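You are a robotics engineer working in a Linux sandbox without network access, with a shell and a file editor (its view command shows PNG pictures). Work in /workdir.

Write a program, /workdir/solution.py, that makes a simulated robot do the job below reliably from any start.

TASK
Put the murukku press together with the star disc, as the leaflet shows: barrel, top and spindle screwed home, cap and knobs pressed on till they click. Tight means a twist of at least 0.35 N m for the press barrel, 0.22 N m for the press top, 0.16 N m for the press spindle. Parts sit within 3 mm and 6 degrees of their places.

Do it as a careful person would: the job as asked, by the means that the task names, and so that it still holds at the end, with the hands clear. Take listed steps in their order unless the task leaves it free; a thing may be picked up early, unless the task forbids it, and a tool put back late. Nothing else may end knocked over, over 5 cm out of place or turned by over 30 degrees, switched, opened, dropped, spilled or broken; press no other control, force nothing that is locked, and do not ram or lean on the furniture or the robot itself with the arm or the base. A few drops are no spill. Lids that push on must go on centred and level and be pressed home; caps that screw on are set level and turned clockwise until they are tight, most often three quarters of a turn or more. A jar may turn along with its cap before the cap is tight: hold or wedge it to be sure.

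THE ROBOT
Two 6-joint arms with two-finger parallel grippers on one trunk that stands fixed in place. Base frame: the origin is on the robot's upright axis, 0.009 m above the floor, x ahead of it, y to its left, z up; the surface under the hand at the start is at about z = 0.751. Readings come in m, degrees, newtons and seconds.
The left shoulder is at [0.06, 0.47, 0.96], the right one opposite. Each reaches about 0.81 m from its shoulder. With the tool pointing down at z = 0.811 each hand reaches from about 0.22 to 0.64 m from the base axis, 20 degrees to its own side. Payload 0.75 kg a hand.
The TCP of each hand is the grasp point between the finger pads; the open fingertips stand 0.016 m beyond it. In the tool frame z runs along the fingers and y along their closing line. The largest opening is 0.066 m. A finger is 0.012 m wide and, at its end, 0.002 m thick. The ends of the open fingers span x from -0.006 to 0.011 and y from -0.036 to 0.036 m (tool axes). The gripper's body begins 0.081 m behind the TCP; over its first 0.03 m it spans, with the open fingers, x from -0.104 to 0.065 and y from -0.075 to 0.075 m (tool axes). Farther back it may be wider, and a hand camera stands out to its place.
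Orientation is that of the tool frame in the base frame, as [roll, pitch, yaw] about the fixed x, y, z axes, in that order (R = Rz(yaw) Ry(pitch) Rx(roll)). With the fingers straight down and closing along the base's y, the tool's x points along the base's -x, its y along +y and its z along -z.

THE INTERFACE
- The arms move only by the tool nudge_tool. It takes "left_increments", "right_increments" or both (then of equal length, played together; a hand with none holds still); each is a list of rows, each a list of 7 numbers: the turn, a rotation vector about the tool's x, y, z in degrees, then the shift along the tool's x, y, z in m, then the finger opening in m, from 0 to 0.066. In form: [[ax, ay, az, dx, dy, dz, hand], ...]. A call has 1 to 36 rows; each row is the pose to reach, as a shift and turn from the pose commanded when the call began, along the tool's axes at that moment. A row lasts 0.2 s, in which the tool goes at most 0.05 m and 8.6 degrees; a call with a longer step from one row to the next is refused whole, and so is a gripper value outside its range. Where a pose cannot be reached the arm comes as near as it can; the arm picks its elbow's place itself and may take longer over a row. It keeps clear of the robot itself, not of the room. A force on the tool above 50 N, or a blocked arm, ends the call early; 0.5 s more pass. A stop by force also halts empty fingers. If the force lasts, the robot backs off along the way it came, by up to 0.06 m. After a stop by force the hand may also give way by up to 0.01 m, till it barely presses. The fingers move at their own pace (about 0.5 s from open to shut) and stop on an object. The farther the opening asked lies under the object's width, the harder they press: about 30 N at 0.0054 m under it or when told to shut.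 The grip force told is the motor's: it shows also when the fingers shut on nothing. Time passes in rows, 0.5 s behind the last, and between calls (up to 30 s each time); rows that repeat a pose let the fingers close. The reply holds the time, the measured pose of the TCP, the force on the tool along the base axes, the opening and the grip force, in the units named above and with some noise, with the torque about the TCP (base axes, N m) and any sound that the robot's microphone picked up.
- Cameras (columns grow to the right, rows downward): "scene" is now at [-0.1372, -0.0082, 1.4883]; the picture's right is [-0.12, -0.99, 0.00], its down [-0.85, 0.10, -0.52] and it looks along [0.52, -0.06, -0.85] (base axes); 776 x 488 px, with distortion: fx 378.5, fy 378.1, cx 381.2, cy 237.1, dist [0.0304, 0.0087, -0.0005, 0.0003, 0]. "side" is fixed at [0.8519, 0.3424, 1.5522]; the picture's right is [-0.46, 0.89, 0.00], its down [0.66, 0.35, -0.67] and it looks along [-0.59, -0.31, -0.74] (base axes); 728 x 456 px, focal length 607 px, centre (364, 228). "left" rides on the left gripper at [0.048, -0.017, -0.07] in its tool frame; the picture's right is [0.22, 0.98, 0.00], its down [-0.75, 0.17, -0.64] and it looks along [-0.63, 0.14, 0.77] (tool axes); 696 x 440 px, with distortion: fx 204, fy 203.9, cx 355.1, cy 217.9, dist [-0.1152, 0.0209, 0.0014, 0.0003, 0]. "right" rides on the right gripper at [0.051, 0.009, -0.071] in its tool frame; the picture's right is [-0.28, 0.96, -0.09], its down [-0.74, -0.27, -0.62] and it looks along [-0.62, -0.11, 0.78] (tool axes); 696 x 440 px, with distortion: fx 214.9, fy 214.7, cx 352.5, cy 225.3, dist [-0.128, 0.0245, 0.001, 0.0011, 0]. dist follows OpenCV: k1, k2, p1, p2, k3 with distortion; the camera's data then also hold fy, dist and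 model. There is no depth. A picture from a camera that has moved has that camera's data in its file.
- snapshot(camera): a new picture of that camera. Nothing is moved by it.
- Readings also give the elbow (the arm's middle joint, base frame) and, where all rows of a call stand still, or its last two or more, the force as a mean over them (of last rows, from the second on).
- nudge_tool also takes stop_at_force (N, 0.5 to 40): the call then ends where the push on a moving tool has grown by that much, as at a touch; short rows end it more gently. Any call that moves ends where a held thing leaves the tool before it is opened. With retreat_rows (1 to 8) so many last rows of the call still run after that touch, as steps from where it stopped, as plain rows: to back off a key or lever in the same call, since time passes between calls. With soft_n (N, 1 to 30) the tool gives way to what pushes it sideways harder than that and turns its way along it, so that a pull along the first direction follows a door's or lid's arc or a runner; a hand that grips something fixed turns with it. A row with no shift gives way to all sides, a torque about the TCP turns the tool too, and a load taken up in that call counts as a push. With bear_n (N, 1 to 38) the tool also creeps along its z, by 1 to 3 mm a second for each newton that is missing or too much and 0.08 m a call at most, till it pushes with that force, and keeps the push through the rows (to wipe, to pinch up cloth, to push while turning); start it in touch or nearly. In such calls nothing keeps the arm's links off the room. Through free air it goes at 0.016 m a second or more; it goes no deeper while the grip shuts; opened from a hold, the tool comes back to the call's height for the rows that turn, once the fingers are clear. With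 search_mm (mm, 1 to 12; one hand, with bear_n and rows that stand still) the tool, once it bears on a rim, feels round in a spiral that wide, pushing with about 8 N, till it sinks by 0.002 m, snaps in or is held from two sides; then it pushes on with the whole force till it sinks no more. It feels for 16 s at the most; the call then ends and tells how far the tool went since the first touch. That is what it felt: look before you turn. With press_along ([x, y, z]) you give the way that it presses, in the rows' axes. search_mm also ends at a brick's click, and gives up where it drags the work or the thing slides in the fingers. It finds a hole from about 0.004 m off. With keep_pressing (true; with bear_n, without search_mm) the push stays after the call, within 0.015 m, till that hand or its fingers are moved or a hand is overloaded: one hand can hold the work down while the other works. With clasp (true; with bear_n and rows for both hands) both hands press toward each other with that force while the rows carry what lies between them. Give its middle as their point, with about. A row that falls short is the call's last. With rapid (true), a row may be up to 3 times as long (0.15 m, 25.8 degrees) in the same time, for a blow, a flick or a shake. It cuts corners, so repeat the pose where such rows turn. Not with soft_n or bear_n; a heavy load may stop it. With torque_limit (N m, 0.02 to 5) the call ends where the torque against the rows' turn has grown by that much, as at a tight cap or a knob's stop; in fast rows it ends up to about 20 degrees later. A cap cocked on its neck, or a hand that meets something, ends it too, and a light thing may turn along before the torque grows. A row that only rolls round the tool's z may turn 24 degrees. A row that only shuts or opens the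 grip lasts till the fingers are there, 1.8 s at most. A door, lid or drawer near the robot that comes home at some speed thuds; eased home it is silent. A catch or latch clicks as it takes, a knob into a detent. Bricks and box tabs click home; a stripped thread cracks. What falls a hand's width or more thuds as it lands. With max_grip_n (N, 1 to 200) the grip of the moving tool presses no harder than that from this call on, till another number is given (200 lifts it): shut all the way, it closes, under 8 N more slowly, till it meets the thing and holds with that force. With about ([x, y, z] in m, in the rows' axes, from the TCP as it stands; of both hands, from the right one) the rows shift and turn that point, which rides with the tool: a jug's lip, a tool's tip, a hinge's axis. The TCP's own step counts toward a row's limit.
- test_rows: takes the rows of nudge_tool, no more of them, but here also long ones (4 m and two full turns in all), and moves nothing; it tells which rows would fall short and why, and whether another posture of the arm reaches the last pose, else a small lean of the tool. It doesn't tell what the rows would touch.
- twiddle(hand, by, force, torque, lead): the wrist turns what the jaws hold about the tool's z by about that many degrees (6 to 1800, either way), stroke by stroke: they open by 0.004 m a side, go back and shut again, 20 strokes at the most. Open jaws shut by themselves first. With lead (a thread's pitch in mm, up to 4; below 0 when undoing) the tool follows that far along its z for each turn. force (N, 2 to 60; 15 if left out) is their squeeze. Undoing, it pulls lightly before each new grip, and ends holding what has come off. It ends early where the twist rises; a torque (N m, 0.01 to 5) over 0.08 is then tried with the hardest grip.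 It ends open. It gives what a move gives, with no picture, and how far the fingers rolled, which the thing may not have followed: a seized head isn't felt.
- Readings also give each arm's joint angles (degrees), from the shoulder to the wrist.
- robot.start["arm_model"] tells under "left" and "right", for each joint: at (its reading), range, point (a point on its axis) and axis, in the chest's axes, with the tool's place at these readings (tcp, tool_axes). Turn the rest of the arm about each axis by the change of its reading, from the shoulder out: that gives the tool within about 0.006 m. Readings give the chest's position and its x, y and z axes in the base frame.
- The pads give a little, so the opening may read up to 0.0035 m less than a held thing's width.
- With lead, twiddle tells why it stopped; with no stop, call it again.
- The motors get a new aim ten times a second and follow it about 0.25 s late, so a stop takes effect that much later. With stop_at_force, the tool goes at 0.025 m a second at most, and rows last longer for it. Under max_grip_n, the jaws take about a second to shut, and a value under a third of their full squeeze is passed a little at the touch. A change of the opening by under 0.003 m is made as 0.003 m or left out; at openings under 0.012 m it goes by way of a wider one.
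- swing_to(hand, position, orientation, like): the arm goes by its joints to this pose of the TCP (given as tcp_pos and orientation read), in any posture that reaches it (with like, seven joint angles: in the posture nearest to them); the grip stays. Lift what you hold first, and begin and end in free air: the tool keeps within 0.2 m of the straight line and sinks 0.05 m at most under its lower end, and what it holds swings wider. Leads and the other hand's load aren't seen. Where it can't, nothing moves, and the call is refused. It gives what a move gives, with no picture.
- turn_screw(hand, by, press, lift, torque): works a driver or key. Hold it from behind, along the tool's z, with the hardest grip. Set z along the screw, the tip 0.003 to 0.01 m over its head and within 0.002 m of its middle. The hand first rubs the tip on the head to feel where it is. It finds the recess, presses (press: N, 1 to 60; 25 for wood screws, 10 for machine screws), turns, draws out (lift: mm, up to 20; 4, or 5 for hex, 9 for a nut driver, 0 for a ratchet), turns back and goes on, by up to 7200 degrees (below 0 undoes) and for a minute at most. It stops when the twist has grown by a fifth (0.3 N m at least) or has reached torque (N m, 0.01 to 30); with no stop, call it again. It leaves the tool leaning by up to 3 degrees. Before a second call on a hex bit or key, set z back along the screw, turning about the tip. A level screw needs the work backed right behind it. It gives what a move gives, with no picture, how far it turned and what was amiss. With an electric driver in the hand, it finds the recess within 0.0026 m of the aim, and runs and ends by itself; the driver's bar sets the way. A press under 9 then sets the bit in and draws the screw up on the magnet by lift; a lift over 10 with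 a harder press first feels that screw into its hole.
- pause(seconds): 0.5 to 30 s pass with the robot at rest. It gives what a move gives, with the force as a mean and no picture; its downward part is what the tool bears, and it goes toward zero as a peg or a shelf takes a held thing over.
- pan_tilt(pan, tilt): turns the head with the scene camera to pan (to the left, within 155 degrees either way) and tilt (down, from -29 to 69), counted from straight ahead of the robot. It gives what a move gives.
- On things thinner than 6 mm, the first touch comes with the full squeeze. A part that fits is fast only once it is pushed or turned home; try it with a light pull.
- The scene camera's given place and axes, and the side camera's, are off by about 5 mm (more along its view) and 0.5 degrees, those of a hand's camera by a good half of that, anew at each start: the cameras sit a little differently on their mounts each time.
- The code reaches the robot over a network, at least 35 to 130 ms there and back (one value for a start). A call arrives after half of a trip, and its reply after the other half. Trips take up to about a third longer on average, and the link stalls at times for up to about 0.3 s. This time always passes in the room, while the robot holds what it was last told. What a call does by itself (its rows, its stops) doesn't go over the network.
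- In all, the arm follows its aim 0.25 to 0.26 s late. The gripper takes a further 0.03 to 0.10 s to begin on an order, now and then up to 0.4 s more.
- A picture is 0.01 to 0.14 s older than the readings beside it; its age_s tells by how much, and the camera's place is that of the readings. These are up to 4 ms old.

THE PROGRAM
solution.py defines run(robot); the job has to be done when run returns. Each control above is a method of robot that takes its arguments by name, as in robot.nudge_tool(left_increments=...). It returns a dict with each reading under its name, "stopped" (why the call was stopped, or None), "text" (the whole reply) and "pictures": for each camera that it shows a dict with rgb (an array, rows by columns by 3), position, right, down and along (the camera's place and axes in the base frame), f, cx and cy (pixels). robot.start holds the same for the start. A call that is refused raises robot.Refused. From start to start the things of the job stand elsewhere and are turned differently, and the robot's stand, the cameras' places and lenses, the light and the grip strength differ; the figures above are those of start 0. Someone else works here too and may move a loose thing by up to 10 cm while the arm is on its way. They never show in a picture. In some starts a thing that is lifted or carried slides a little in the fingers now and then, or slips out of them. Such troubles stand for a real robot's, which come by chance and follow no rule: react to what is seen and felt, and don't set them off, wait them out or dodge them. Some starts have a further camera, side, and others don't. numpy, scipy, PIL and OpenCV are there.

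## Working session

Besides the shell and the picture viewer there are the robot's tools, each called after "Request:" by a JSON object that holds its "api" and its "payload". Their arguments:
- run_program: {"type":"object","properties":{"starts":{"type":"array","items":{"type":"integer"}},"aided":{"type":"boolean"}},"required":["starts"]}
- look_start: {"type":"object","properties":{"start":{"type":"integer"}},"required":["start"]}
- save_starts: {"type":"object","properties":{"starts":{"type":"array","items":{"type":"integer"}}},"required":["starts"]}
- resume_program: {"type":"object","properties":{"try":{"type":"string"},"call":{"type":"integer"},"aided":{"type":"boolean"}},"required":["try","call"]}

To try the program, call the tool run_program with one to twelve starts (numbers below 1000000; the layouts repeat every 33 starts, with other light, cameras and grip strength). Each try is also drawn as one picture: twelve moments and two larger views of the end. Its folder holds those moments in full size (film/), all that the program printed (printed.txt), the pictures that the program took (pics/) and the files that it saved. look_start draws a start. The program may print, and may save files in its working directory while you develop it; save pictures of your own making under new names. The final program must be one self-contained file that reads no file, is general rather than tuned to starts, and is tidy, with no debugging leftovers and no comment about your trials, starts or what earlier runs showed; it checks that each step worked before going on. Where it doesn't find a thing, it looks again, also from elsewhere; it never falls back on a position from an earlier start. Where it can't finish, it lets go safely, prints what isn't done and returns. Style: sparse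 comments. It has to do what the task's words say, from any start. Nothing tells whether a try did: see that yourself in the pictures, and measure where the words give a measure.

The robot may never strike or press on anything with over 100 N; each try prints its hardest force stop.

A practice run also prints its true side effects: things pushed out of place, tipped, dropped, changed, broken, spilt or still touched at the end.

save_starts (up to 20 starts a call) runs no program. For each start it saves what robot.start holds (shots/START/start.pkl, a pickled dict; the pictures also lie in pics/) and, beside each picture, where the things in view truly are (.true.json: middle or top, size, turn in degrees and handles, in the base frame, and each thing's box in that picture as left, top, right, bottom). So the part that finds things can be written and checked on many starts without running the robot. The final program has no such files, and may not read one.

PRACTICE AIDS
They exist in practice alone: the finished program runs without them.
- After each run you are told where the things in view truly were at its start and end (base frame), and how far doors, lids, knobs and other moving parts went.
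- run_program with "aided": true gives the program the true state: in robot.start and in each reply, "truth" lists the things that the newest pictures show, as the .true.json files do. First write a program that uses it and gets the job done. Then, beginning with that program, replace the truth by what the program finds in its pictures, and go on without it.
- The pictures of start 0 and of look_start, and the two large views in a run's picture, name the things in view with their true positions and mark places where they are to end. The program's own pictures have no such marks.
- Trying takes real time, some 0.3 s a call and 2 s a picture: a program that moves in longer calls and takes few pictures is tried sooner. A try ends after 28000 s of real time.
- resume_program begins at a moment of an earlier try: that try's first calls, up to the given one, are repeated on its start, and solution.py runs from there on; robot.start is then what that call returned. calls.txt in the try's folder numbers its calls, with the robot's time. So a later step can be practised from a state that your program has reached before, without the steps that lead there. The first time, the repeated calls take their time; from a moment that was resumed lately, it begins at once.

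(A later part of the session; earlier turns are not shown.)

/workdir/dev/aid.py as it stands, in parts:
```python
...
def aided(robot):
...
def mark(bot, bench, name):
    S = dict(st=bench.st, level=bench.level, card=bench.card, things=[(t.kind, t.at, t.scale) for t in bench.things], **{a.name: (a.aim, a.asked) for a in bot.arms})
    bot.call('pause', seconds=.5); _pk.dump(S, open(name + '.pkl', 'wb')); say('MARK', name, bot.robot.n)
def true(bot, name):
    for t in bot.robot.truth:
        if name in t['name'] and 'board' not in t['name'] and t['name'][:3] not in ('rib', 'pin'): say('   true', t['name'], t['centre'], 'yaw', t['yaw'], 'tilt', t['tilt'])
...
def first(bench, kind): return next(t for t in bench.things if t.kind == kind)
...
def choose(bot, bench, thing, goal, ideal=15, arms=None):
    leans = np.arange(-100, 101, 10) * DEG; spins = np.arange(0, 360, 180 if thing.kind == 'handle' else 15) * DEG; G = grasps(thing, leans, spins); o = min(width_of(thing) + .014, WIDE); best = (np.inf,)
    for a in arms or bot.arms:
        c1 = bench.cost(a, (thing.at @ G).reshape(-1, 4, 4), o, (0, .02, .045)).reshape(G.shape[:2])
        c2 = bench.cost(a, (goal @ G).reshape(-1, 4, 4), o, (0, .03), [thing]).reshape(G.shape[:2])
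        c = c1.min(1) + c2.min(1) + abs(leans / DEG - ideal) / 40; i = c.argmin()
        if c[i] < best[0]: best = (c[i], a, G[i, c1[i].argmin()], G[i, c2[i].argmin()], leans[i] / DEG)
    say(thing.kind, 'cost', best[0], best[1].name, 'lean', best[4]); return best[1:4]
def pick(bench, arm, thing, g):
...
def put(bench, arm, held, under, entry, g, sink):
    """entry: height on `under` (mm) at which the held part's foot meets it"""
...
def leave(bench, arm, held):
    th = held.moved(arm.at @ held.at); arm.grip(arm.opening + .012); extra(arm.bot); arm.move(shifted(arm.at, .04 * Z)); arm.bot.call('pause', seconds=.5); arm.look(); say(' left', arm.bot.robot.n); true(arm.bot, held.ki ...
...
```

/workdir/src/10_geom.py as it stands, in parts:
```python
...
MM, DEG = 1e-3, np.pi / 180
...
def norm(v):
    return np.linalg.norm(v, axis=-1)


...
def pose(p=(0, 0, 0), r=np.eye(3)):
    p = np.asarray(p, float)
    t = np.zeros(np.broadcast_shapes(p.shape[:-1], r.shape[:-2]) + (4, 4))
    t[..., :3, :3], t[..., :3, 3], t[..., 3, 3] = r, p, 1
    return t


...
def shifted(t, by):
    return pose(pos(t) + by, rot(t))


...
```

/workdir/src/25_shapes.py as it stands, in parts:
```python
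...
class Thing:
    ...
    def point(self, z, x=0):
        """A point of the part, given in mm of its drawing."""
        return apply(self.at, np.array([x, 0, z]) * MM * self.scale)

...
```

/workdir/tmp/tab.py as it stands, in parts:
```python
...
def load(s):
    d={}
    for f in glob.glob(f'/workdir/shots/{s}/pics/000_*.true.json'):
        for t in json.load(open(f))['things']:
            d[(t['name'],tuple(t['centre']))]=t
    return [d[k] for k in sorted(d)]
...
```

```bash
cd /workdir && cat src/40_arm.py src/45_bench.py dev/rec.py mk.sh lib.py
```

```text
# ---------------------------------------------------------------- moving

class Arm(Chain):
    """Drives one arm in joint space, allowing for the joints' friction and softness."""
    FRICTION = np.array([0.13, 0.85, 0.44, 0.12, 0.2, 0.13]) * DEG
    STIFFNESS = np.array([43, 200, 227, 10.4, 37, 10.4])

    def __init__(self, bot, name):
        super().__init__(bot.robot.start, name)
        self.bot = bot
        self.q = self.joints(bot.reply)
        self.aim = self.q.copy()
        self.asked = WIDE
        self.plans = []

    @property
    def at(self):
        return self.tool(self.q)

    @property
    def opening(self):
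        return self.bot.reply[self.name + '_opening']

    @property
    def other(self):
        return self.bot.arms[self.side > 0]

    def balls(self, q, opening, load=None):
        """The centres and radii of balls that make up the hand, its load and the forearm, in each posture."""
        balls = hand_balls(opening)
        if load:
            balls = np.vstack([balls, np.pad(load.skin(), ((0, 0), (0, 1)))])
        elbow, wrist, _ = self.links(q)
        forearm = wrist[:, None] + np.linspace(0, 1, 7)[:, None] * (elbow - wrist)[:, None]
        return np.concatenate([apply(self.tool(q), balls[:, :3]), forearm], 1), np.r_[balls[:, 3], [0.05] * 7]

    def send(self, aims, **options):
        """Plays joint aims as rows, with more rows between those that lie too far apart."""
        rows, last = [], self.aim
        for aim in aims:
            step = step_between(self.nominal(last), self.nominal(aim))
            count = int(max(norm(step[:3]) / 0.046, norm(step[3:]) / (8 * DEG))) + 1
            rows += list(np.linspace(last, aim, count + 1)[1:])
            last = aim
        for first in range(0, len(rows), 36):
            part = np.array(rows[first:first + 36])
            steps = inverse(self.nominal(self.aim)) @ self.nominal(part)
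            table = np.c_[turn_of(rot(steps)) / DEG, pos(steps), np.full(len(part), self.asked)]
            self.aim = part[-1]
            reply = self.bot.call('nudge_tool', **{self.name + '_increments': table.tolist()}, **options)
            if reply['stopped']:
                self.aim = self.q.copy()
                return reply['stopped']
        return None

    def bending(self, q, wrench):
        """How far the aims have to lie beyond the joints for the tool to exert this force and torque."""
        return self.jacobian(q).T @ wrench / self.STIFFNESS

    def follow(self, path, **options):
        """Goes along a joint path through free air."""
        lag, last, aims = np.clip(self.aim - self.q, -self.FRICTION, self.FRICTION), self.q, []
        for q in path:
            lag = np.clip(lag + 40 * (q - last), -self.FRICTION, self.FRICTION)
            aims.append(q + lag)
            last = q
        before = self.q
        stopped = self.send(aims, **options)
        if not stopped:
            sliding = (abs(self.q - before) > 0.15 * DEG) & (abs(lag) >= self.FRICTION)
            self.aim = self.q + np.where(sliding, lag, np.clip(self.aim - self.q, -self.FRICTION, self.FRICTION))
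        return stopped

    def swing(self, goal):
        """Goes straight in joint space."""
        aim = goal + np.clip(40 * (goal - self.q), -self.FRICTION, self.FRICTION)
        t = self.nominal(aim)
        try:
            reply = self.bot.call('swing_to', hand=self.name, position=pos(t).tolist(),
                                  orientation=Rotation.from_matrix(rot(t)).as_euler('xyz', degrees=True).tolist(),
                                  like=np.insert(aim * self.signs / DEG, 2, 0).tolist())
        except self.bot.robot.Refused:
            say('swing refused', self.q / DEG, goal / DEG)
            return self.follow(np.linspace(self.q, goal, int(abs(goal - self.q).max() / (4 * DEG)) + 2)[1:])
        self.aim = self.q.copy() if reply['stopped'] else aim
        return reply['stopped']

    def line_to(self, target, pace=0.01):
        start = self.at
        step = step_between(start, target)
        count = int(max(norm(step[:3]) / pace, norm(step[3:]) / (6 * DEG))) + 1
        return self.solve(np.array([nudged(start, step * k / count) for k in range(1, count + 1)]), self.q[4])

    def move(self, target, pace=0.01):
        return self.follow(self.line_to(target, pace))

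    def settle(self, target, point=None, across=0.3 * MM, up=0.8 * MM, tries=10):
        """Brings a point of the tool (given at the target) home, by the joints that can do it most finely."""
        lever = 0 * X if point is None else point - pos(target)
        weigh = np.block([[np.eye(3), -skew(lever)], [np.zeros((3, 3)), np.eye(3)]])
        weigh /= np.array([across, across, up, 0.7 * DEG, 0.7 * DEG, 1.0 * DEG])[:, None]
        choices = grid(*[[0, 1]] * 6)[1:]
        for _ in range(tries):
            miss = weigh @ step_between(self.at, target)
            if max(norm(miss[:2]), abs(miss[2]), norm(miss[3:])) < 1:
                return True
            effect = weigh @ self.jacobian(self.q)
            moves = np.linalg.pinv(effect * choices[:, None]) @ miss
            scatter = choices * (0.025 * DEG + 0.12 * abs(np.sign(moves) * self.FRICTION - self.aim + self.q))
            left = norm(moves @ effect.T - miss) ** 2 + norm(scatter * norm(effect.T)) ** 2
            self.follow([self.q + moves[np.argmin(left)]])
        return False

    def grip(self, opening, force=200):
        self.asked = float(np.clip(opening, 0, WIDE))
        self.send([self.aim] * 2, max_grip_n=force)
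        return self.opening

    def look(self):
        picture = self.bot.call('snapshot', camera=self.name)['pictures'][self.name]
        return View(picture, self, self.q, self.opening)


class Bot:
    def __init__(self, robot):
        self.robot, self.reply = robot, robot.start
        self.arms = [Arm(self, 'left'), Arm(self, 'right')]

    def call(self, control, **arguments):
        reply = getattr(self.robot, control)(**arguments)
        if 'left_joint angles' in reply:
            self.reply = reply
            for arm in self.arms:
                arm.q = arm.joints(reply)
        return reply

    def look(self):
        return View(self.call('snapshot', camera='scene')['pictures']['scene'])


# ---------------------------------------------------------------- room to move

PAD = np.array([3, 0, 16]) * MM
# Where each part is gripped: height and width there, and how far the fingertips reach past that point (mm).
HOLDS = {'disc': (1.2, 47.5, 3.5), 'barrel': (48, 50, 9), 'piston': (65, 20, 6), 'top': (25, 26, 5),
         'spindle': (55, 22, 5), 'handle': (7.5, 21.8, 4), 'cap': (7, 17.6, 3), 'knob': (20, 22.8, 6)}


class Bench:
    """The table and what stands on it."""

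    def __init__(self):
        self.level, self.scale, self.card, self.things = ROUGH_TABLE, 1.0, None, []

    def distance(self, points, skip=()):
        on_card = (points - pos(self.card)) @ rot(self.card)
        card = np.max([abs(on_card[..., 0]) - CARD_WIDTH / 2, on_card[..., 2],
                       points[..., 2] - self.level - CARD_HEIGHT * np.cos(CARD_LEAN)], 0)
        trunk = np.maximum(points[..., 0] - 0.19, points[..., 2] - 0.845)
        least = np.min([points[..., 2] - self.level, card - 2 * MM, trunk], 0)
        for thing in self.things:
            if thing not in skip:
                near = ((points - thing.middle) ** 2).sum(-1) < (thing.extent + 0.05) ** 2
                least[near] = np.minimum(least[near], thing.distance(points[near]))
        return least

    def gaps(self, arm, q, opening, load=None, skip=()):
        """The distances of the hand's, the forearm's and a load's points from everything else."""
        points, radii = arm.balls(q, opening, load)
        least = self.distance(points, skip)
        others, sizes = arm.other.balls(np.vstack([arm.other.q, *arm.other.plans]), WIDE)
        for size in (0, 0.017, 0.03, 0.05):
            tree = cKDTree(others[:, abs(sizes - size) < 0.004].reshape(-1, 3))
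            least = np.minimum(least, tree.query(points, distance_upper_bound=0.13)[0] - size - 0.008)
        return least - radii

    def cost(self, arm, tools, opening, rises=(0,), skip=()):
        """How awkward it is to come straight down to each tool pose; infinite where that can't be done."""
        wrist, total = arm.solve(tools)[:, 4], np.zeros(len(tools))
        for rise in rises:
            slack = arm.slack(arm.solve(shifted(tools, rise * Z), wrist))
            total = np.maximum(total, np.where(slack < 0, np.inf, 1.5 * np.exp(-abs(slack) / (8 * DEG))))
        for rise in rises:
            left = np.isfinite(total)
            gaps = self.gaps(arm, arm.solve(shifted(tools[left], rise * Z), wrist[left]), opening, skip=skip)
            total[left] += np.where(gaps.min(1) < 0.5 * MM, np.inf, 0.1 * np.exp(-abs(gaps) / (4 * MM)).sum(1))
        return total

    def route(self, arm, goal, load=None):
        """Joint waypoints to the goal that keep clear of everything."""
        def raised(q, rise):
            for back in np.linspace(0, 0.2, 11):
                t = arm.tool(q)
                via = arm.solve(shifted(t, rise * Z - back * unit((pos(t) - arm.shoulder) * [1, 1, 0])), q[4])
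                if via[2] > arm.crook + 16 * DEG:
                    return via if arm.slack(via) > 0 and abs(via - q).max() < 1.5 else np.r_[via[:3], q[3:]]
            return q

        ends = self.gaps(arm, np.array([arm.q, goal]), arm.opening, load).min(1)
        options = []
        for first, last in sorted(grid(*[[0, 0.06, 0.13, 0.22, 0.3]] * 2).tolist(), key=sum):
            way = [arm.q] + [raised(q, rise) for q, rise in ((arm.q, first), (goal, last)) if rise] + [goal]
            path = np.vstack([np.linspace(a, b, int(abs(b - a).max() / (3 * DEG)) + 6) for a, b in zip(way, way[1:])])
            tips = pos(arm.tool(path))
            wanted = np.min([ends[0] + 0.2 * norm(tips - tips[0]), ends[1] + 0.2 * norm(tips - tips[-1])], 0) - MM
            spare = (self.gaps(arm, path, arm.opening, load).min(1) - np.minimum(wanted, 0.022)).min()
            if spare > 0:
                return way[1:]
            options.append((spare, way[1:]))
        spare, way = max(options, key=lambda option: option[0])
        if spare < -0.012:
            raise Trouble('there is no free way for the arm')
        return way


def grasps(thing, leans, spins):
    """Tool poses (leans, spins) in a part's frame. The lean is between the fingers and the part's axis."""
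    height, _, bite = HOLDS[thing.kind]
    r = about(2, spins) @ about(1, -np.asarray(leans, float))[:, None] @ DOWN
    return pose(height * MM * thing.scale * Z - r @ (PAD - bite * MM * Z), r)


def width_of(thing):
    return HOLDS[thing.kind][1] * MM * thing.scale

import pickle as _pk, os as _os, traceback as _tb, time as _time
np.set_printoptions(precision=2, suppress=True, linewidth=220)
class Rec:
    def __init__(s, robot):
        s._r = robot; s.Refused = robot.Refused; s.start = dict(robot.start); s.n = 0; s.f = open('log.pkl', 'wb'); s.truth = {}
        s._log('start', {}, s.start)
    def _log(s, name, kw, rep):
        r = dict(rep); r['pictures'] = {c: {k: v for k, v in p.items() if k != 'rgb'} for c, p in (rep.get('pictures') or {}).items()}
        if rep.get('truth'): s.truth = rep['truth']
        _pk.dump((s.n, name, kw, r), s.f); s.f.flush()
    def __getattr__(s, name):
        def f(**kw):
            s.n += 1; rep = getattr(s._r, name)(**kw); s._log(name, kw, rep); return rep
        return f
_out = open('out.txt', 'w')
def _fmt(x): return "%.3g" % x if isinstance(x, (float, np.floating)) else "(" + " ".join(map(_fmt, x)) + ")" if isinstance(x, (tuple, list)) else str(x)
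def say(*a): print(*map(_fmt, a), file=_out, flush=True)
#!/bin/sh
cd /workdir && cat src/[0-9]*.py dev/rec.py "$@" > solution.py && python -m py_compile solution.py
import glob as _g, pickle, time, sys, os
for _f in sorted(_g.glob('/workdir/src/[0-9]*.py')): exec(compile(open(_f).read(), _f, 'exec'))
np.set_printoptions(precision=2,suppress=True,linewidth=200)
from tmp.tab import load as truth_of
def readlog(dir):
    L=[]; f=open(dir+'/log.pkl','rb')
    while True:
        try: L.append(pickle.load(f))
        except EOFError: break
    files={c:sorted(_g.glob(f'{dir}/pics/*_{c}.png'),key=lambda x:int(os.path.basename(x).split('_')[0])) for c in('left','right','scene','side')}
    for l in L:
        for c,p in l[3]['pictures'].items(): p['file']=files[c].pop(0) if files[c] else None
    return L
def logviews(L,ch):
    V=[]
    for n,name,kw,r in L:
        if 'left_joint angles' in r: last=r
        for c,p in r['pictures'].items():
            if name=='start': continue
            k=ch.get(c); v=View(dict(p,rgb=cv2.imread(p['file'])[...,::-1]),k,k and k.joints(last),k and last[c+'_opening']); v.n=n; v.truth=r.get('truth'); v.file=p['file']; V.append(v)
    return V
def mont(ims,c,f='/workdir/tmp/a.png'):
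    H=max(i.shape[0] for i in ims);W=max(i.shape[1] for i in ims);n=-(-len(ims)//c); o=np.zeros((n*H,c*W,3),np.uint8)
    for k,i in enumerate(ims): o[k//c*H:k//c*H+i.shape[0],k%c*W:k%c*W+i.shape[1]]=i
    cv2.imwrite(f,o[...,::-1])
```

```bash
cd /workdir && cat dev/aid.py dev/e4.py dev/e5.py
```

```text
SC = {0: 1.005, 1: 1.052, 2: .98}
def aided(robot):
    robot = Rec(robot); bot = Bot(robot)
    if _os.path.exists('/workdir/tmp/resume.pkl') and robot.start['clock'] > 1:
        S = _pk.load(open('/workdir/tmp/resume.pkl', 'rb')); st = S['st']
    else:
        T = {t['name']: t for t in robot.truth}; st = {.413: 0, .407: 1, .43: 2}[T['press stand']['centre'][0]]
        S = _pk.load(open('/workdir/tmp/init%d.pkl' % st, 'rb'))
    cal = _pk.load(open('/workdir/tmp/cal.pkl', 'rb'))[st]
    bench = Bench(); bench.level, bench.scale, bench.card = S['level'], SC[st], S['card']; bench.st = st
    bench.things = [Thing(*t) for t in S['things']]
    for a in bot.arms:
        a.errors = cal[a.name]; a.tcp = np.array([-.3, .6, 0]) * MM; a.park = a.solve(pose([.3, .5 * a.side, 1.08], DOWN))
        if a.name in S: a.aim, a.asked = S[a.name]
        else: a.swing(a.park)
    return robot, bot, bench
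def mark(bot, bench, name):
    S = dict(st=bench.st, level=bench.level, card=bench.card, things=[(t.kind, t.at, t.scale) for t in bench.things], **{a.name: (a.aim, a.asked) for a in bot.arms})
    bot.call('pause', seconds=.5); _pk.dump(S, open(name + '.pkl', 'wb')); say('MARK', name, bot.robot.n)
def true(bot, name):
    for t in bot.robot.truth:
        if name in t['name'] and 'board' not in t['name'] and t['name'][:3] not in ('rib', 'pin'): say('   true', t['name'], t['centre'], 'yaw', t['yaw'], 'tilt', t['tilt'])
def extra(bot):
    r = bot.reply; ex = [l for l in r['text'].split('\n') if l.split(':')[0] not in r or 'sound' in l or 'hear' in l]
    if ex: say('   !!', bot.robot.n, ex)
def first(bench, kind): return next(t for t in bench.things if t.kind == kind)
def go(bench, arm, t, load=None, wrist=None):
    for q in bench.route(arm, arm.solve(t, wrist), load): arm.swing(q)
def force(arm): return np.r_[arm.bot.reply[arm.name + '_wrist_force'], arm.bot.reply[arm.name + '_wrist_torque']]
def choose(bot, bench, thing, goal, ideal=15, arms=None):
    leans = np.arange(-100, 101, 10) * DEG; spins = np.arange(0, 360, 180 if thing.kind == 'handle' else 15) * DEG; G = grasps(thing, leans, spins); o = min(width_of(thing) + .014, WIDE); best = (np.inf,)
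    for a in arms or bot.arms:
        c1 = bench.cost(a, (thing.at @ G).reshape(-1, 4, 4), o, (0, .02, .045)).reshape(G.shape[:2])
        c2 = bench.cost(a, (goal @ G).reshape(-1, 4, 4), o, (0, .03), [thing]).reshape(G.shape[:2])
        c = c1.min(1) + c2.min(1) + abs(leans / DEG - ideal) / 40; i = c.argmin()
        if c[i] < best[0]: best = (c[i], a, G[i, c1[i].argmin()], G[i, c2[i].argmin()], leans[i] / DEG)
    say(thing.kind, 'cost', best[0], best[1].name, 'lean', best[4]); return best[1:4]
def pick(bench, arm, thing, g):
    arm.grip(width_of(thing) + .024); t = thing.at @ g
    go(bench, arm, shifted(t, .045 * Z), wrist=arm.solve(t)[4]); arm.bot.call('pause', seconds=.5); v = arm.look()
    arm.move(shifted(t, .02 * Z)); arm.bot.call('pause', seconds=.5)
    new = thing.fitted([v, arm.look()], 1.5 * MM, 1 * DEG); say(' refit', (new.middle - thing.middle) / MM, new.match(v)); thing.at = new.at; t = thing.at @ g
    arm.grip(width_of(thing) + .014); arm.move(shifted(t, .004 * Z)); arm.move(t, .003); ok = arm.settle(t, across=.8 * MM, up=.8 * MM); say(' at', ok, step_between(t, arm.at)[:3] / MM)
    held = thing.moved(inverse(arm.at) @ thing.at); arm.grip(0); say(' grip', arm.opening, width_of(thing), arm.bot.reply[arm.name + '_gripper_force']); bench.things.remove(thing)
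    held.at[1, 3] -= held.point(HOLDS[thing.kind][0])[1]
    arm.move(shifted(t, .045 * Z)); return inhand(arm, held)
def inhand(arm, held):
    v = arm.look().relative(arm.at); new = held.fitted([v], np.array([2, .7, 2]) * MM, np.array([2, 8, 2]) * DEG, (6, 4, 2, 1, 1))
    say(' inhand', arm.bot.robot.n, (new.middle - held.middle) / MM, step_between(held.at, new.at)[3:] / DEG, held.match(v), new.match(v)); return new
def aimed(arm, held, goal, near):
    """tool pose near `near` that puts the held thing on goal's axis"""
    a = axis_of(near @ held.at); c = np.cross(a, axis_of(goal)); r = turn(unit(c) * np.arctan2(norm(c), a @ axis_of(goal))) @ rot(near)
    return pose(pos(goal) - r @ pos(held.at), r)
def put(bench, arm, held, under, entry, g, sink):
    """entry: height on `under` (mm) at which the held part's foot meets it"""
    bot = arm.bot; goal = pose(under.point(entry))
    near = goal @ g; go(bench, arm, shifted(near, .05 * Z), held, arm.solve(near)[4]); views = []
    for up in (.05, .025, .012):
        arm.move(shifted(aimed(arm, held, goal, near), up * Z)); bot.call('pause', seconds=.5); views.append(arm.look())
    held = inhand(arm, held); new = under.fitted(views, 1.5 * MM, .1 * DEG); say(' under', bot.robot.n, (new.middle - under.middle) / MM, new.match(views[0])); under.at = new.at
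    goal = pose(under.point(entry)); t = aimed(arm, held, goal, near); h = shifted(t, (.002 if sink else .004) * Z)
    arm.move(h, .003); n = bot.robot.n; ok = arm.settle(h, pos(goal), .5 * MM, 1.2 * MM); say(' hover', ok, bot.robot.n - n, (pos(arm.at @ held.at) - pos(goal)) / MM, force(arm)); arm.look(); true(bot, held.kind); true(bot, 'stand')
    for d in np.arange(2, sink + 1, 3):
        arm.send([arm.aim + arm.solve(shifted(t, -d * MM * Z), arm.q[4]) - arm.solve(shifted(t, (3 - d) * MM * Z), arm.q[4])] * 3); say(' sink', d, (pos(arm.at @ held.at) - pos(goal)) / MM, force(arm)); extra(bot)
        if pos(arm.at @ held.at)[2] - pos(goal)[2] > (4 - d) * MM: break
    return held
def leave(bench, arm, held):
    th = held.moved(arm.at @ held.at); arm.grip(arm.opening + .012); extra(arm.bot); arm.move(shifted(arm.at, .04 * Z)); arm.bot.call('pause', seconds=.5); arm.look(); say(' left', arm.bot.robot.n); true(arm.bot, held.kind); true(arm.bot, 'stand'); bench.things.append(th); return th
def stroke(arm, centre, angle, drop=0, press=0, step=6):
    t0 = arm.at; n = int(abs(angle) / step) + 1
    T = np.array([pose(centre - drop * k / n * Z, about(2, -angle * DEG * k / n)) @ pose(-centre) @ t0 for k in range(1, n + 1)]); Q = arm.solve(T, arm.q[4])
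    s = arm.follow(Q); extra(arm.bot); a = inverse(t0) @ pose(centre)
    say(' stroke', arm.bot.robot.n, 'slack %.0f' % (arm.slack(Q).min() / DEG), step_between(T[-1] @ a, arm.at @ a) / np.r_[[MM] * 3, [DEG] * 3], 'z %.1f' % (pos(arm.at)[2] / MM), force(arm))
def arc(bench, arm, thing, lean):
    spins = np.arange(0, 360, 5) * DEG; T = pose(pos(thing.at)) @ grasps(thing, [lean * DEG], spins)[0]; c = bench.cost(arm, T, min(width_of(thing) + .012, WIDE)); ok = np.isfinite(c) & (arm.solve(T)[:, 4] > 0)
    s = wrap(spins[ok]) / DEG; say('arc', lean, s.min(), s.max(), len(s)); return s.min(), s.max()
def at_spin(thing, lean, spin): return pose(pos(thing.at)) @ grasps(thing, [lean * DEG], np.atleast_1d(spin) * DEG)[0]
def tr(bot, *names): say('    ', *[(t['name'].split()[-1], *[round(c * 1000) for c in t['centre']], 'yaw', t['yaw'], 'tilt', t['tilt']) for n in names for t in bot.robot.truth if t['name'].endswith(n)])
U = np.r_[[MM] * 3, [DEG] * 3]
def hold_down(bench, hel, stand, F=25):
    bot = hel.bot; hel.grip(0); h = np.arctan2(*(pos(stand.at) - hel.shoulder)[1::-1]); t1 = _time.time()
    spot, head, lean, roll = (grid(np.arange(-90, 91, 30), [-30, 0, 30], [10, 20, 30, 40], np.arange(-150, 151, 30)) * DEG).T
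    r = about(2, h + head) @ about(1, -lean) @ DOWN @ about(2, roll); p = stand.point(14.2) - .064 * stand.scale * about(2, h + spot)[..., 0]
    T = pose(p - r @ PAD + .005 * Z, r); c = bench.cost(hel, T, 0, (0, .02)) + lean * 2 + abs(head); i = c.argmin(); say('helper', c[i], np.isfinite(c).sum(), np.array([spot[i], head[i], lean[i], roll[i]]) / DEG, _time.time() - t1); T = T[i]
    go(bench, hel, shifted(T, .02 * Z)); hel.move(T); hel.settle(T, across=MM, up=2 * MM, tries=2); hel.look(); f0 = force(hel); a0, q0, t0 = hel.aim, hel.q, hel.at; say('q', q0 / DEG)
    a0 = a0 + hel.solve(shifted(t0, -.003 * Z), q0[4]) - q0
    for f in range(0, 50, 5):
        hel.send([a0 + hel.bending(q0, np.r_[0, 0, -f, 0, 0, 0])] * 4); d = step_between(t0, hel.at) / U; say('helper', f, d, force(hel) - f0)
        if force(hel)[2] - f0[2] > F: break
def run(robot):
    robot, bot, bench = aided(robot); stand = first(bench, 'stand')
    disc = first(bench, 'disc'); arm, g1, g2 = choose(bot, bench, disc, pose(stand.point(82)))
    held = put(bench, arm, pick(bench, arm, disc, g1), stand, 76, g2, 0); leave(bench, arm, held); mark(bot, bench, 'disc')
    barrel = first(bench, 'barrel'); arm, g1, g2 = choose(bot, bench, barrel, pose(stand.point(76)), 35, [arm])
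    held = put(bench, arm, pick(bench, arm, barrel, g1), stand, 76, g2, 15); barrel = leave(bench, arm, held); mark(bot, bench, 'barrel')
def run(robot):
    robot, bot, bench = aided(robot); stand = first(bench, 'stand'); barrel = first(bench, 'barrel'); arm, hel = bot.arms
    lean, hi = 30, -15
    arm.follow(arm.solve(at_spin(barrel, lean, np.linspace(30, hi, 12)), 1)); arm.plans = arm.solve(at_spin(barrel, lean, np.linspace(hi, -100, 5)), 1)
    t = at_spin(barrel, lean, hi)[0]; arm.settle(t, across=MM, up=2 * MM, tries=3)
    hold_down(bench, hel, stand)
    tr(bot, 'barrel', 'stand'); arm.grip(0); say('grip', arm.opening, bot.reply['left_gripper_force'])
    s = arm.follow(arm.solve(pose(pos(barrel.at), about(2, -np.arange(2, 70, 2) * DEG)) @ pose(-pos(barrel.at)) @ arm.at, 1), torque_limit=.12); say(s, step_between(t, arm.at) / U, force(arm)); tr(bot, 'barrel', 'stand')
    a0, q0, t0 = arm.aim, arm.q, arm.at
    for k in range(1, 14):
        T = pose(pos(barrel.at), about(2, -2 * k * DEG)) @ pose(-pos(barrel.at)) @ t0
        arm.send([a0 - q0 + arm.solve(T, 1) + arm.bending(q0, np.r_[0, 0, 0, 0, 0, -min(.1 * k, .5)])] * 4)
        extra(bot); say(k, step_between(t0, arm.at) / U, force(arm)); tr(bot, 'barrel', 'stand')
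    bot.call('snapshot', camera='side'); arm.grip(.061); say(step_between(t0, arm.at) / U, force(arm)); tr(bot, 'barrel', 'stand'); arm.move(shifted(arm.at, .05 * Z)); hel.follow([hel.q]); hel.move(shifted(hel.at, .02 * Z)); arm.plans = []; go(bench, hel, hel.tool(hel.park)); tr(bot, 'barrel', 'stand')
    barrel.at = pose(stand.point(67.1)); mark(bot, bench, 'tight')
```

View /workdir/start0/pics/000_scene.png

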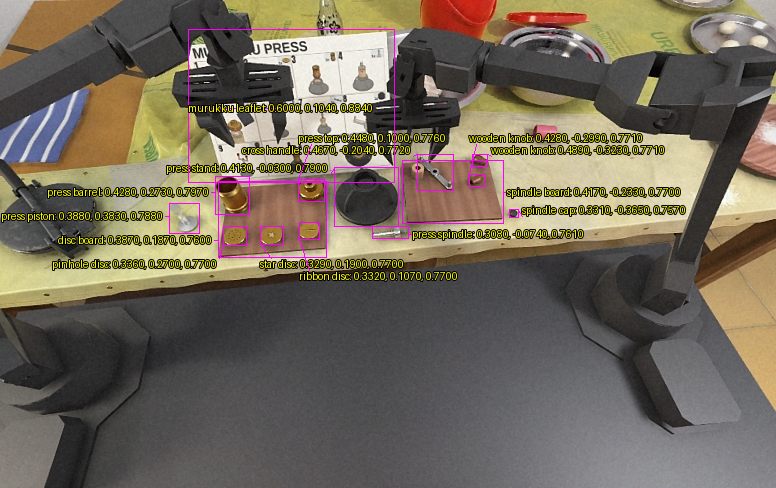

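```bash
cd /workdir && cat tmp/tab.py; cat tmp/mkinit.py; cat runs/014_start2/out.txt | tail -8; tail -3 runs/014_start2/calls.txt; ls runs/014_start2; python - <<'E'
import json,glob
f=sorted(glob.glob('shots/2/pics/*scene*.true.json'))[0]
d=json.load(open(f))
for t in (d if isinstance(d,list) else d['things']): print(t)
E
```

```text
import json,sys,glob,os
def load(s):
    d={}
    for f in glob.glob(f'/workdir/shots/{s}/pics/000_*.true.json'):
        for t in json.load(open(f))['things']:
            d[(t['name'],tuple(t['centre']))]=t
    return [d[k] for k in sorted(d)]
if __name__=='__main__':
  for s in map(int,sys.argv[1:]):
    o=f'{s:2d}'
    for t in load(s):
        n=t['name'].split()[-1]
        if n in('board','leaflet') or t['name'] in('pinhole disc','ribbon disc'): continue
        o+=f" {n[:4]}({t['centre'][0]:.2f},{t['centre'][1]:.2f}"+(f" t{t['tilt']}" if t['tilt'] else '')+(f" s{t['size'][0]}" if n=='stand' else '')+")"
    print(o.replace('0.','.'))
from tmp.shape import *
for st in range(3):
    V,ch=load6(st); A=init(st,V); out=[]; off=MM*np.array([[4,.8,.5],[-1.5,-3.4,1.5],[7,.3,0]][st])
    for th in A:
        n=th.fitted(th.vs,2*MM,(5 if th.t['tilt'] or th.kind=='handle' else .2)*DEG,others=[o for o in A if o is not th]); out.append(n)
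        if th.t['tilt'] and th.kind!='handle': z=axis_of(n.at); y=unit(np.cross(Z,z)); n.at[:3,:3]=np.c_[np.cross(y,z),y,z]
        print(st,n.kind,(n.middle-th.c)/MM,np.array([n.match(v)[0] for v in th.vs]))
    lv=pos([t for t in out if t.kind=='stand'][0].at)[2]
    for t in truth_of(st):
        c=np.array(t['centre'])+off
        if 'board' in t['name']: out.append(Thing('tray' if 'disc' in t['name'] else 'board',pose([*c[:2],lv],about(2,t['yaw']*DEG)),SC[st]))
        if t['name'][:3] in('pin','rib'): out.append(Thing('disc',pose(c-.00125*Z),SC[st]))
        if 'leaf' in t['name']: y=(t['yaw']+90)*DEG; card=card_pose(c[0]-.09*np.cos(y),c[1]-.09*np.sin(y),y,lv)
    pickle.dump(dict(st=st,level=lv,card=card,things=[(t.kind,t.at,t.scale) for t in out]),open(f'tmp/init{st}.pkl','wb')); print(lv)
12 [ -8.78  -4.89   0.41  -0.01  -0.43 -24.59] [-10.1    3.9    0.3   -0.13   0.25   0.52]
     (barrel 421 28 869 yaw -160 tilt 0) (stand 421 28 804 yaw -93 tilt 0)
13 [-10.87  -6.22   0.17   0.25  -0.35 -27.16] [-13.6    5.7   -0.3   -0.18   0.11   0.66]
     (barrel 419 27 869 yaw -163 tilt 0) (stand 419 27 804 yaw -96 tilt 0)
[-10.86  -6.02   0.09   0.33  -0.4  -27.17] [-3.8   4.   -1.7  -0.21 -0.11  0.08]
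     (barrel 419 27 869 yaw -163 tilt 0) (stand 419 27 804 yaw -96 tilt 0)
     (barrel 419 27 869 yaw -163 tilt 0) (stand 419 27 804 yaw -96 tilt 0)
MARK tight 37
204 321.7 s nudge_tool
205 323.6 s swing_to
206 324.7 s pause
calls.txt
film
film.png
log.pkl
out.txt
pics
printed.txt
solution.py
tight.pkl
{'name': 'press stand', 'centre': [0.43, 0.033, 0.804], 'size': [0.147, 0.147, 0.075], 'yaw': -79.0, 'tilt': 0, 'foot_top_z': [0.766, 0.841], 'box': [344, 234, 394, 279]}
{'name': 'star disc', 'centre': [0.346, 0.22, 0.786], 'size': [0.047, 0.047, 0.002], 'yaw': -72.0, 'tilt': 0, 'foot_top_z': [0.785, 0.787], 'box': [291, 273, 309, 288]}
{'name': 'press piston', 'centre': [0.436, 0.278, 0.811], 'size': [0.042, 0.042, 0.071], 'yaw': 55.0, 'tilt': 0, 'foot_top_z': [0.775, 0.846], 'box': [277, 239, 294, 263]}
{'name': 'cross handle', 'centre': [0.559, -0.28, 0.786], 'size': [0.12, 0.022, 0.024], 'yaw': -8.0, 'tilt': 0, 'foot_top_z': [0.774, 0.798], 'box': [463, 208, 471, 239]}
{'name': 'press barrel', 'centre': [0.373, 0.413, 0.793], 'size': [0.055, 0.055, 0.074], 'yaw': 32.0, 'tilt': 93, 'foot_top_z': [0.764, 0.822], 'box': [218, 256, 244, 287]}
{'name': 'press top', 'centre': [0.445, 0.168, 0.791], 'size': [0.057, 0.057, 0.031], 'yaw': -19.0, 'tilt': 0, 'foot_top_z': [0.775, 0.806], 'box': [313, 244, 334, 262]}
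{'name': 'press spindle', 'centre': [0.437, -0.359, 0.776], 'size': [0.022, 0.022, 0.079], 'yaw': 157.0, 'tilt': 84, 'foot_top_z': [0.758, 0.795], 'box': [489, 246, 514, 261]}
{'name': 'spindle cap', 'centre': [0.344, -0.042, 0.772], 'size': [0.018, 0.018, 0.012], 'yaw': 151.0, 'tilt': 0, 'foot_top_z': [0.766, 0.778], 'box': [393, 278, 399, 285]}
{'name': 'wooden knob', 'centre': [0.33, 0.07, 0.778], 'size': [0.023, 0.023, 0.03], 'yaw': 172.0, 'tilt': 90, 'foot_top_z': [0.764, 0.791], 'box': [350, 281, 362, 289]}
{'name': 'wooden knob', 'centre': [0.561, -0.172, 0.786], 'size': [0.023, 0.023, 0.03], 'yaw': -122.0, 'tilt': 90, 'foot_top_z': [0.774, 0.797]}
{'name': 'pinhole disc', 'centre': [0.334, 0.288, 0.786], 'size': [0.047, 0.047, 0.002], 'yaw': -80.0, 'tilt': 0, 'foot_top_z': [0.785, 0.787], 'box': [266, 277, 284, 292]}
{'name': 'disc board', 'centre': [0.393, 0.225, 0.776], 'size': [0.206, 0.171, 0.018], 'yaw': -80.0, 'tilt': 0, 'foot_top_z': [0.766, 0.785], 'box': [264, 242, 342, 302]}
{'name': 'ribbon disc', 'centre': [0.359, 0.145, 0.786], 'size': [0.046, 0.045, 0.003], 'yaw': -80.0, 'tilt': 0, 'foot_top_z': [0.785, 0.787], 'box': [321, 269, 337, 283]}
{'name': 'murukku leaflet', 'centre': [0.607, 0.163, 0.899], 'size': [0.42, 0.193, 0.265], 'yaw': -81.0, 'tilt': 0, 'foot_top_z': [0.766, 1.032], 'box': [240, 129, 399, 247]}
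{'name': 'spindle board', 'centre': [0.483, -0.198, 0.785], 'size': [0.216, 0.177, 0.037], 'yaw': -92.0, 'tilt': 0, 'foot_top_z': [0.766, 0.804], 'box': [409, 222, 485, 268]}
```

```bash
cd /workdir && cp runs/014_start2/tight.pkl tmp/resume.pkl && cat > dev/e6.py <<'E'
def run(robot):
    robot, bot, bench = aided(robot); stand = first(bench, 'stand'); barrel = first(bench, 'barrel')
    for t in (stand, barrel): t.at = shifted(t.at, np.array([-11, -6, 0]) * MM)
    bench.things = [t for t in bench.things if not (t.kind == 'disc' and norm((t.middle - stand.middle)[:2]) < .04)]
    p = first(bench, 'piston'); arm, g1, g2 = choose(bot, bench, p, pose(barrel.point(75)), 5, [bot.arms[0]])
    held = put(bench, arm, pick(bench, arm, p, g1), barrel, 75, g2, 57); p = leave(bench, arm, held); p.at = barrel.at; mark(bot, bench, 'piston')
    top = first(bench, 'top'); arm, g1, g2 = choose(bot, bench, top, pose(barrel.point(75)), 20, [arm])
    held = put(bench, arm, pick(bench, arm, top, g1), barrel, 75, g2, 18); top = leave(bench, arm, held); mark(bot, bench, 'top')
E
./mk.sh dev/aid.py dev/e6.py
```

```text
(no output)
```

Request:
{"api": "resume_program", "payload": {"try": "014_start2", "call": 206, "aided": true}}

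```text
start 2: the program ran to its end; ended at 410 s after 93 calls; force stops 0; side effects: none; picture: runs/015_start2/film.png
truly, at the start (base frame, m): press stand middle [0.43, 0.033, 0.804], turned -79.0 degrees; star disc middle [0.346, 0.22, 0.786], turned -72.0 degrees; press piston middle [0.436, 0.278, 0.811], turned 55.0 degrees; cross handle middle [0.559, -0.28, 0.786], turned -8.0 degrees; press barrel middle [0.373, 0.413, 0.793], turned 32.0 degrees; press top middle [0.445, 0.168, 0.791], turned -19.0 degrees; press spindle middle [0.437, -0.359, 0.776], turned 157.0 degrees; spindle cap middle [0.344, -0.042, 0.772], turned 151.0 degrees; wooden knob middle [0.33, 0.07, 0.778], turned 172.0 degrees; wooden knob middle [0.561, -0.172, 0.786], turned -122.0 degrees; pinhole disc middle [0.334, 0.288, 0.786], turned -80.0 degrees; disc board middle [0.393, 0.225, 0.776], turned -80.0 degrees; ribbon disc middle [0.359, 0.145, 0.786], turned -80.0 degrees; murukku leaflet middle [0.607, 0.163, 0.899], turned -81.0 degrees; spindle board middle [0.483, -0.198, 0.785], turned -92.0 degrees
truly, at the end (base frame, m): press stand middle [0.419, 0.027, 0.804], turned -96.0 degrees; press piston middle [0.419, 0.026, 0.867], turned -27.0 degrees; cross handle middle [0.559, -0.28, 0.786], turned -8.0 degrees; press barrel middle [0.419, 0.027, 0.869], turned -163.0 degrees; press top middle [0.419, 0.027, 0.916], turned 30.0 degrees; press spindle middle [0.437, -0.359, 0.776], turned 157.0 degrees; spindle cap middle [0.344, -0.042, 0.772], turned 151.0 degrees; wooden knob middle [0.33, 0.07, 0.778], turned 172.0 degrees; wooden knob middle [0.561, -0.172, 0.786], turned -122.0 degrees; ribbon disc middle [0.359, 0.145, 0.786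], turned -80.0 degrees; murukku leaflet middle [0.607, 0.163, 0.899], turned -81.0 degrees; disc board middle [0.393, 0.225, 0.776], turned -80.0 degrees; spindle board middle [0.483, -0.198, 0.785], turned -92.0 degrees; pinhole disc middle [0.334, 0.288, 0.786], turned -80.0 degrees; flowered water bottle middle [0.789, 0.133, 0.903], turned -113.0 degrees; big kneading bowl middle [0.806, -0.122, 0.822], turned -81.0 degrees
```

```bash
cd /workdir && cat runs/015*/out.txt
```

```text
piston cost 1.15 left lean 20
 refit [-1.29  0.27 -0.18] (0.495 256)
 at True [ 0.2  -0.09 -0.22]
 grip 0.0181 0.0196 32.7
 inhand 16 [0.02 0.03 1.12] [-0.37  0.29  0.13] (0.517 256) (0.572 255)
 inhand 28 [ 0.28  0.31 -0.41] [ 0.21 -0.46 -0.08] (0.65 255) (0.68 256)
 under 28 [ 0.24  0.3  -0.52] (0.414 310)
 hover False 10 [-1.97 -0.37  1.63] [-7.6   8.   -3.2  -0.11 -0.22 -0.01]
   true press piston (0.418 0.026 0.942) yaw -45 tilt 1
   true press stand (0.419 0.027 0.804) yaw -96 tilt 0
 sink 2 [-1.65 -0.8   1.84] [-1.5  -0.7   2.5   0.24  0.12  0.03]
 sink 5 [-0.78 -1.77  0.17] [ 2.5  -2.1   3.7   0.23  0.17  0.  ]
 left 46
   true press piston (0.419 0.026 0.867) yaw -27 tilt 0
   true press stand (0.419 0.027 0.804) yaw -96 tilt 0
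MARK piston 47
top cost 1.33 left lean 20
 refit [ 0.17 -0.08  0.05] (0.598 327)
 at False [-0.09 -0.59 -0.02]
 grip 0.024 0.0255 32.7
 inhand 70 [-0.51  0.35 -0.23] [ 0.18 -1.43 -0.06] (0.435 285) (0.512 280)
 inhand 83 [ 0.76 -0.26 -0.59] [-0.46  1.44  0.16] (0.394 282) (0.45 284)
 under 83 [-0.08 -0.05 -0.06] (0.37 355)
 hover True 1 [-0.04  0.49  2.  ] [  9.8  -13.3    0.1    0.24   0.19   0.02]
   true press top (0.42 0.026 0.922) yaw 30 tilt 1
   true press stand (0.419 0.027 0.804) yaw -96 tilt 0
 sink 2 [0.33 0.4  1.11] [  8.5  -13.1    0.8    0.28   0.21   0.02]
 sink 5 [ 0.41 -0.    0.35] [ 10.2  -12.7    1.4    0.23   0.22  -0.02]
 left 92
   true press top (0.419 0.027 0.916) yaw 30 tilt 0
   true press stand (0.419 0.027 0.804) yaw -96 tilt 0
MARK top 93
```

```bash
cd /workdir && cat dev/e2.py dev/e3.py; wc -l runs/00[789]*/out.txt; cat runs/009_start0/out.txt | cut -c1-200 | head -130
```

```text
def run(robot):
    robot = Rec(robot); bot = Bot(robot); T = {t['name']: t for t in robot.truth}
    st = {.413: 0, .407: 1, .43: 2}[T['press stand']['centre'][0]]
    cal = _pk.load(open('/workdir/tmp/cal.pkl', 'rb'))[st]; zt = T['press stand']['foot_top_z'][0]
    rng = np.random.default_rng(st)
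    for a in bot.arms:
        a.errors = cal[a.name]; a.park = a.solve(pose([.3, .5 * a.side, 1.08], DOWN)); a.swing(a.park)
    a = bot.arms[1]
    for k in range(14):
        lean = rng.uniform(15, 80); p = np.array([rng.uniform(.36, .42), rng.uniform(-.1, .0), rng.uniform(.9, 1.0)])
        t = pose(p, about(2, (50 + rng.uniform(-30, 20)) * DEG) @ about(1, -lean * DEG) @ DOWN)
        if a.slack(a.solve(t)) < 0: continue
        a.swing(a.solve(shifted(t, .03 * Z))); a.follow(a.line_to(t)); o = ''
        for i in range(10):
            o += ' %.1f/%.1f/%.1f' % (norm((e := step_between(t, a.at))[:2]) / MM, e[2] / MM, norm(e[3:]) / DEG)
            if a.settle(t, tries=1): break
        b = a.at; path = a.line_to(shifted(b, -.004 * Z), .001 if k % 2 else .005); a.follow(path)
        say(int(lean), o, 'down', step_between(b, a.at)[:3] / MM)
    for lean, az, p in ((10, 0, (.44, -.62)), (35, 50, (.48, -.62))):
        t = pose([*p, zt + .02], about(2, az * DEG) @ about(1, -lean * DEG) @ DOWN); a.grip(0)
        a.swing(a.solve(shifted(t, .15 * Z))); a.follow(a.line_to(t)); a.follow(a.line_to(shifted(t, -.012 * Z)))
        q0, aim0, t0 = a.q, a.aim, a.at
        for f in ((0, 0, 0), (0, 0, -4), (0, 0, -8), (0, 0, -12), (0, 0, -16), (3, 0, -16), (-3, 0, -16), (0, 2, -16), (0, -2, -16), (0, 0, -16), (0, 0, -8), (0, 0, 0)):
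            s = a.send([aim0 + a.bending(q0, np.r_[f, 0, 0, 0])] * 8); r = bot.reply
            w = np.r_[r['right_wrist_force'], r['right_wrist_torque']]
            say(f, s, 'F', w[:3], 'd', step_between(t0, a.at)[:3] / MM, 'lag', (a.aim - a.q) / DEG, 'tau', -a.jacobian(a.q).T @ w)
            if s: break
        a.follow(a.line_to(shifted(t, .1 * Z)))
def run(robot):
    robot = Rec(robot); bot = Bot(robot)
    for a in bot.arms:
        a.swing(a.solve(pose([.3, .5 * a.side, 1.08], DOWN)))
    a = bot.arms[1]
    a.swing(a.solve(pose([.5, -.47, .98], DOWN)))
    def rows(*r, **k): bot.call('nudge_tool', right_increments=[list(map(float, x)) + [.066] for x in r], **k)
    E = np.eye(6)
    say(robot.n, 'roll.1')
    for i in range(80): rows(E[2] * .1)
    say(robot.n, 'y.2mm')
    for i in range(80): rows(E[4] * .0002)
    say(robot.n, 'z.2mm')
    for i in range(80): rows(E[5] * .0002)
    say(robot.n, 'x.2mm')
    rows(E[3] * .02)
    for i in range(60): rows(E[3] * .0002)
    say(robot.n, 'q5.1')
    for i in range(60): rows(E[1] * .1, about=[0, 0, -.1997])
    say(robot.n, 'swing')
    r = bot.reply; p, o = np.array(r['right_tcp_pos']), np.array(r['right_orientation'])
    for i in range(30): bot.call('swing_to', hand='right', position=list(p + Y * .0002 * i), orientation=list(o + Z * .1 * i))
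    say(robot.n, 'end')
  27 runs/007_start0/out.txt
   7 runs/008_start0/out.txt
   7 runs/009_start0/out.txt
  41 total
3 roll.1
83 y.2mm
163 z.2mm
243 x.2mm
304 q5.1
364 swing
394 end
```

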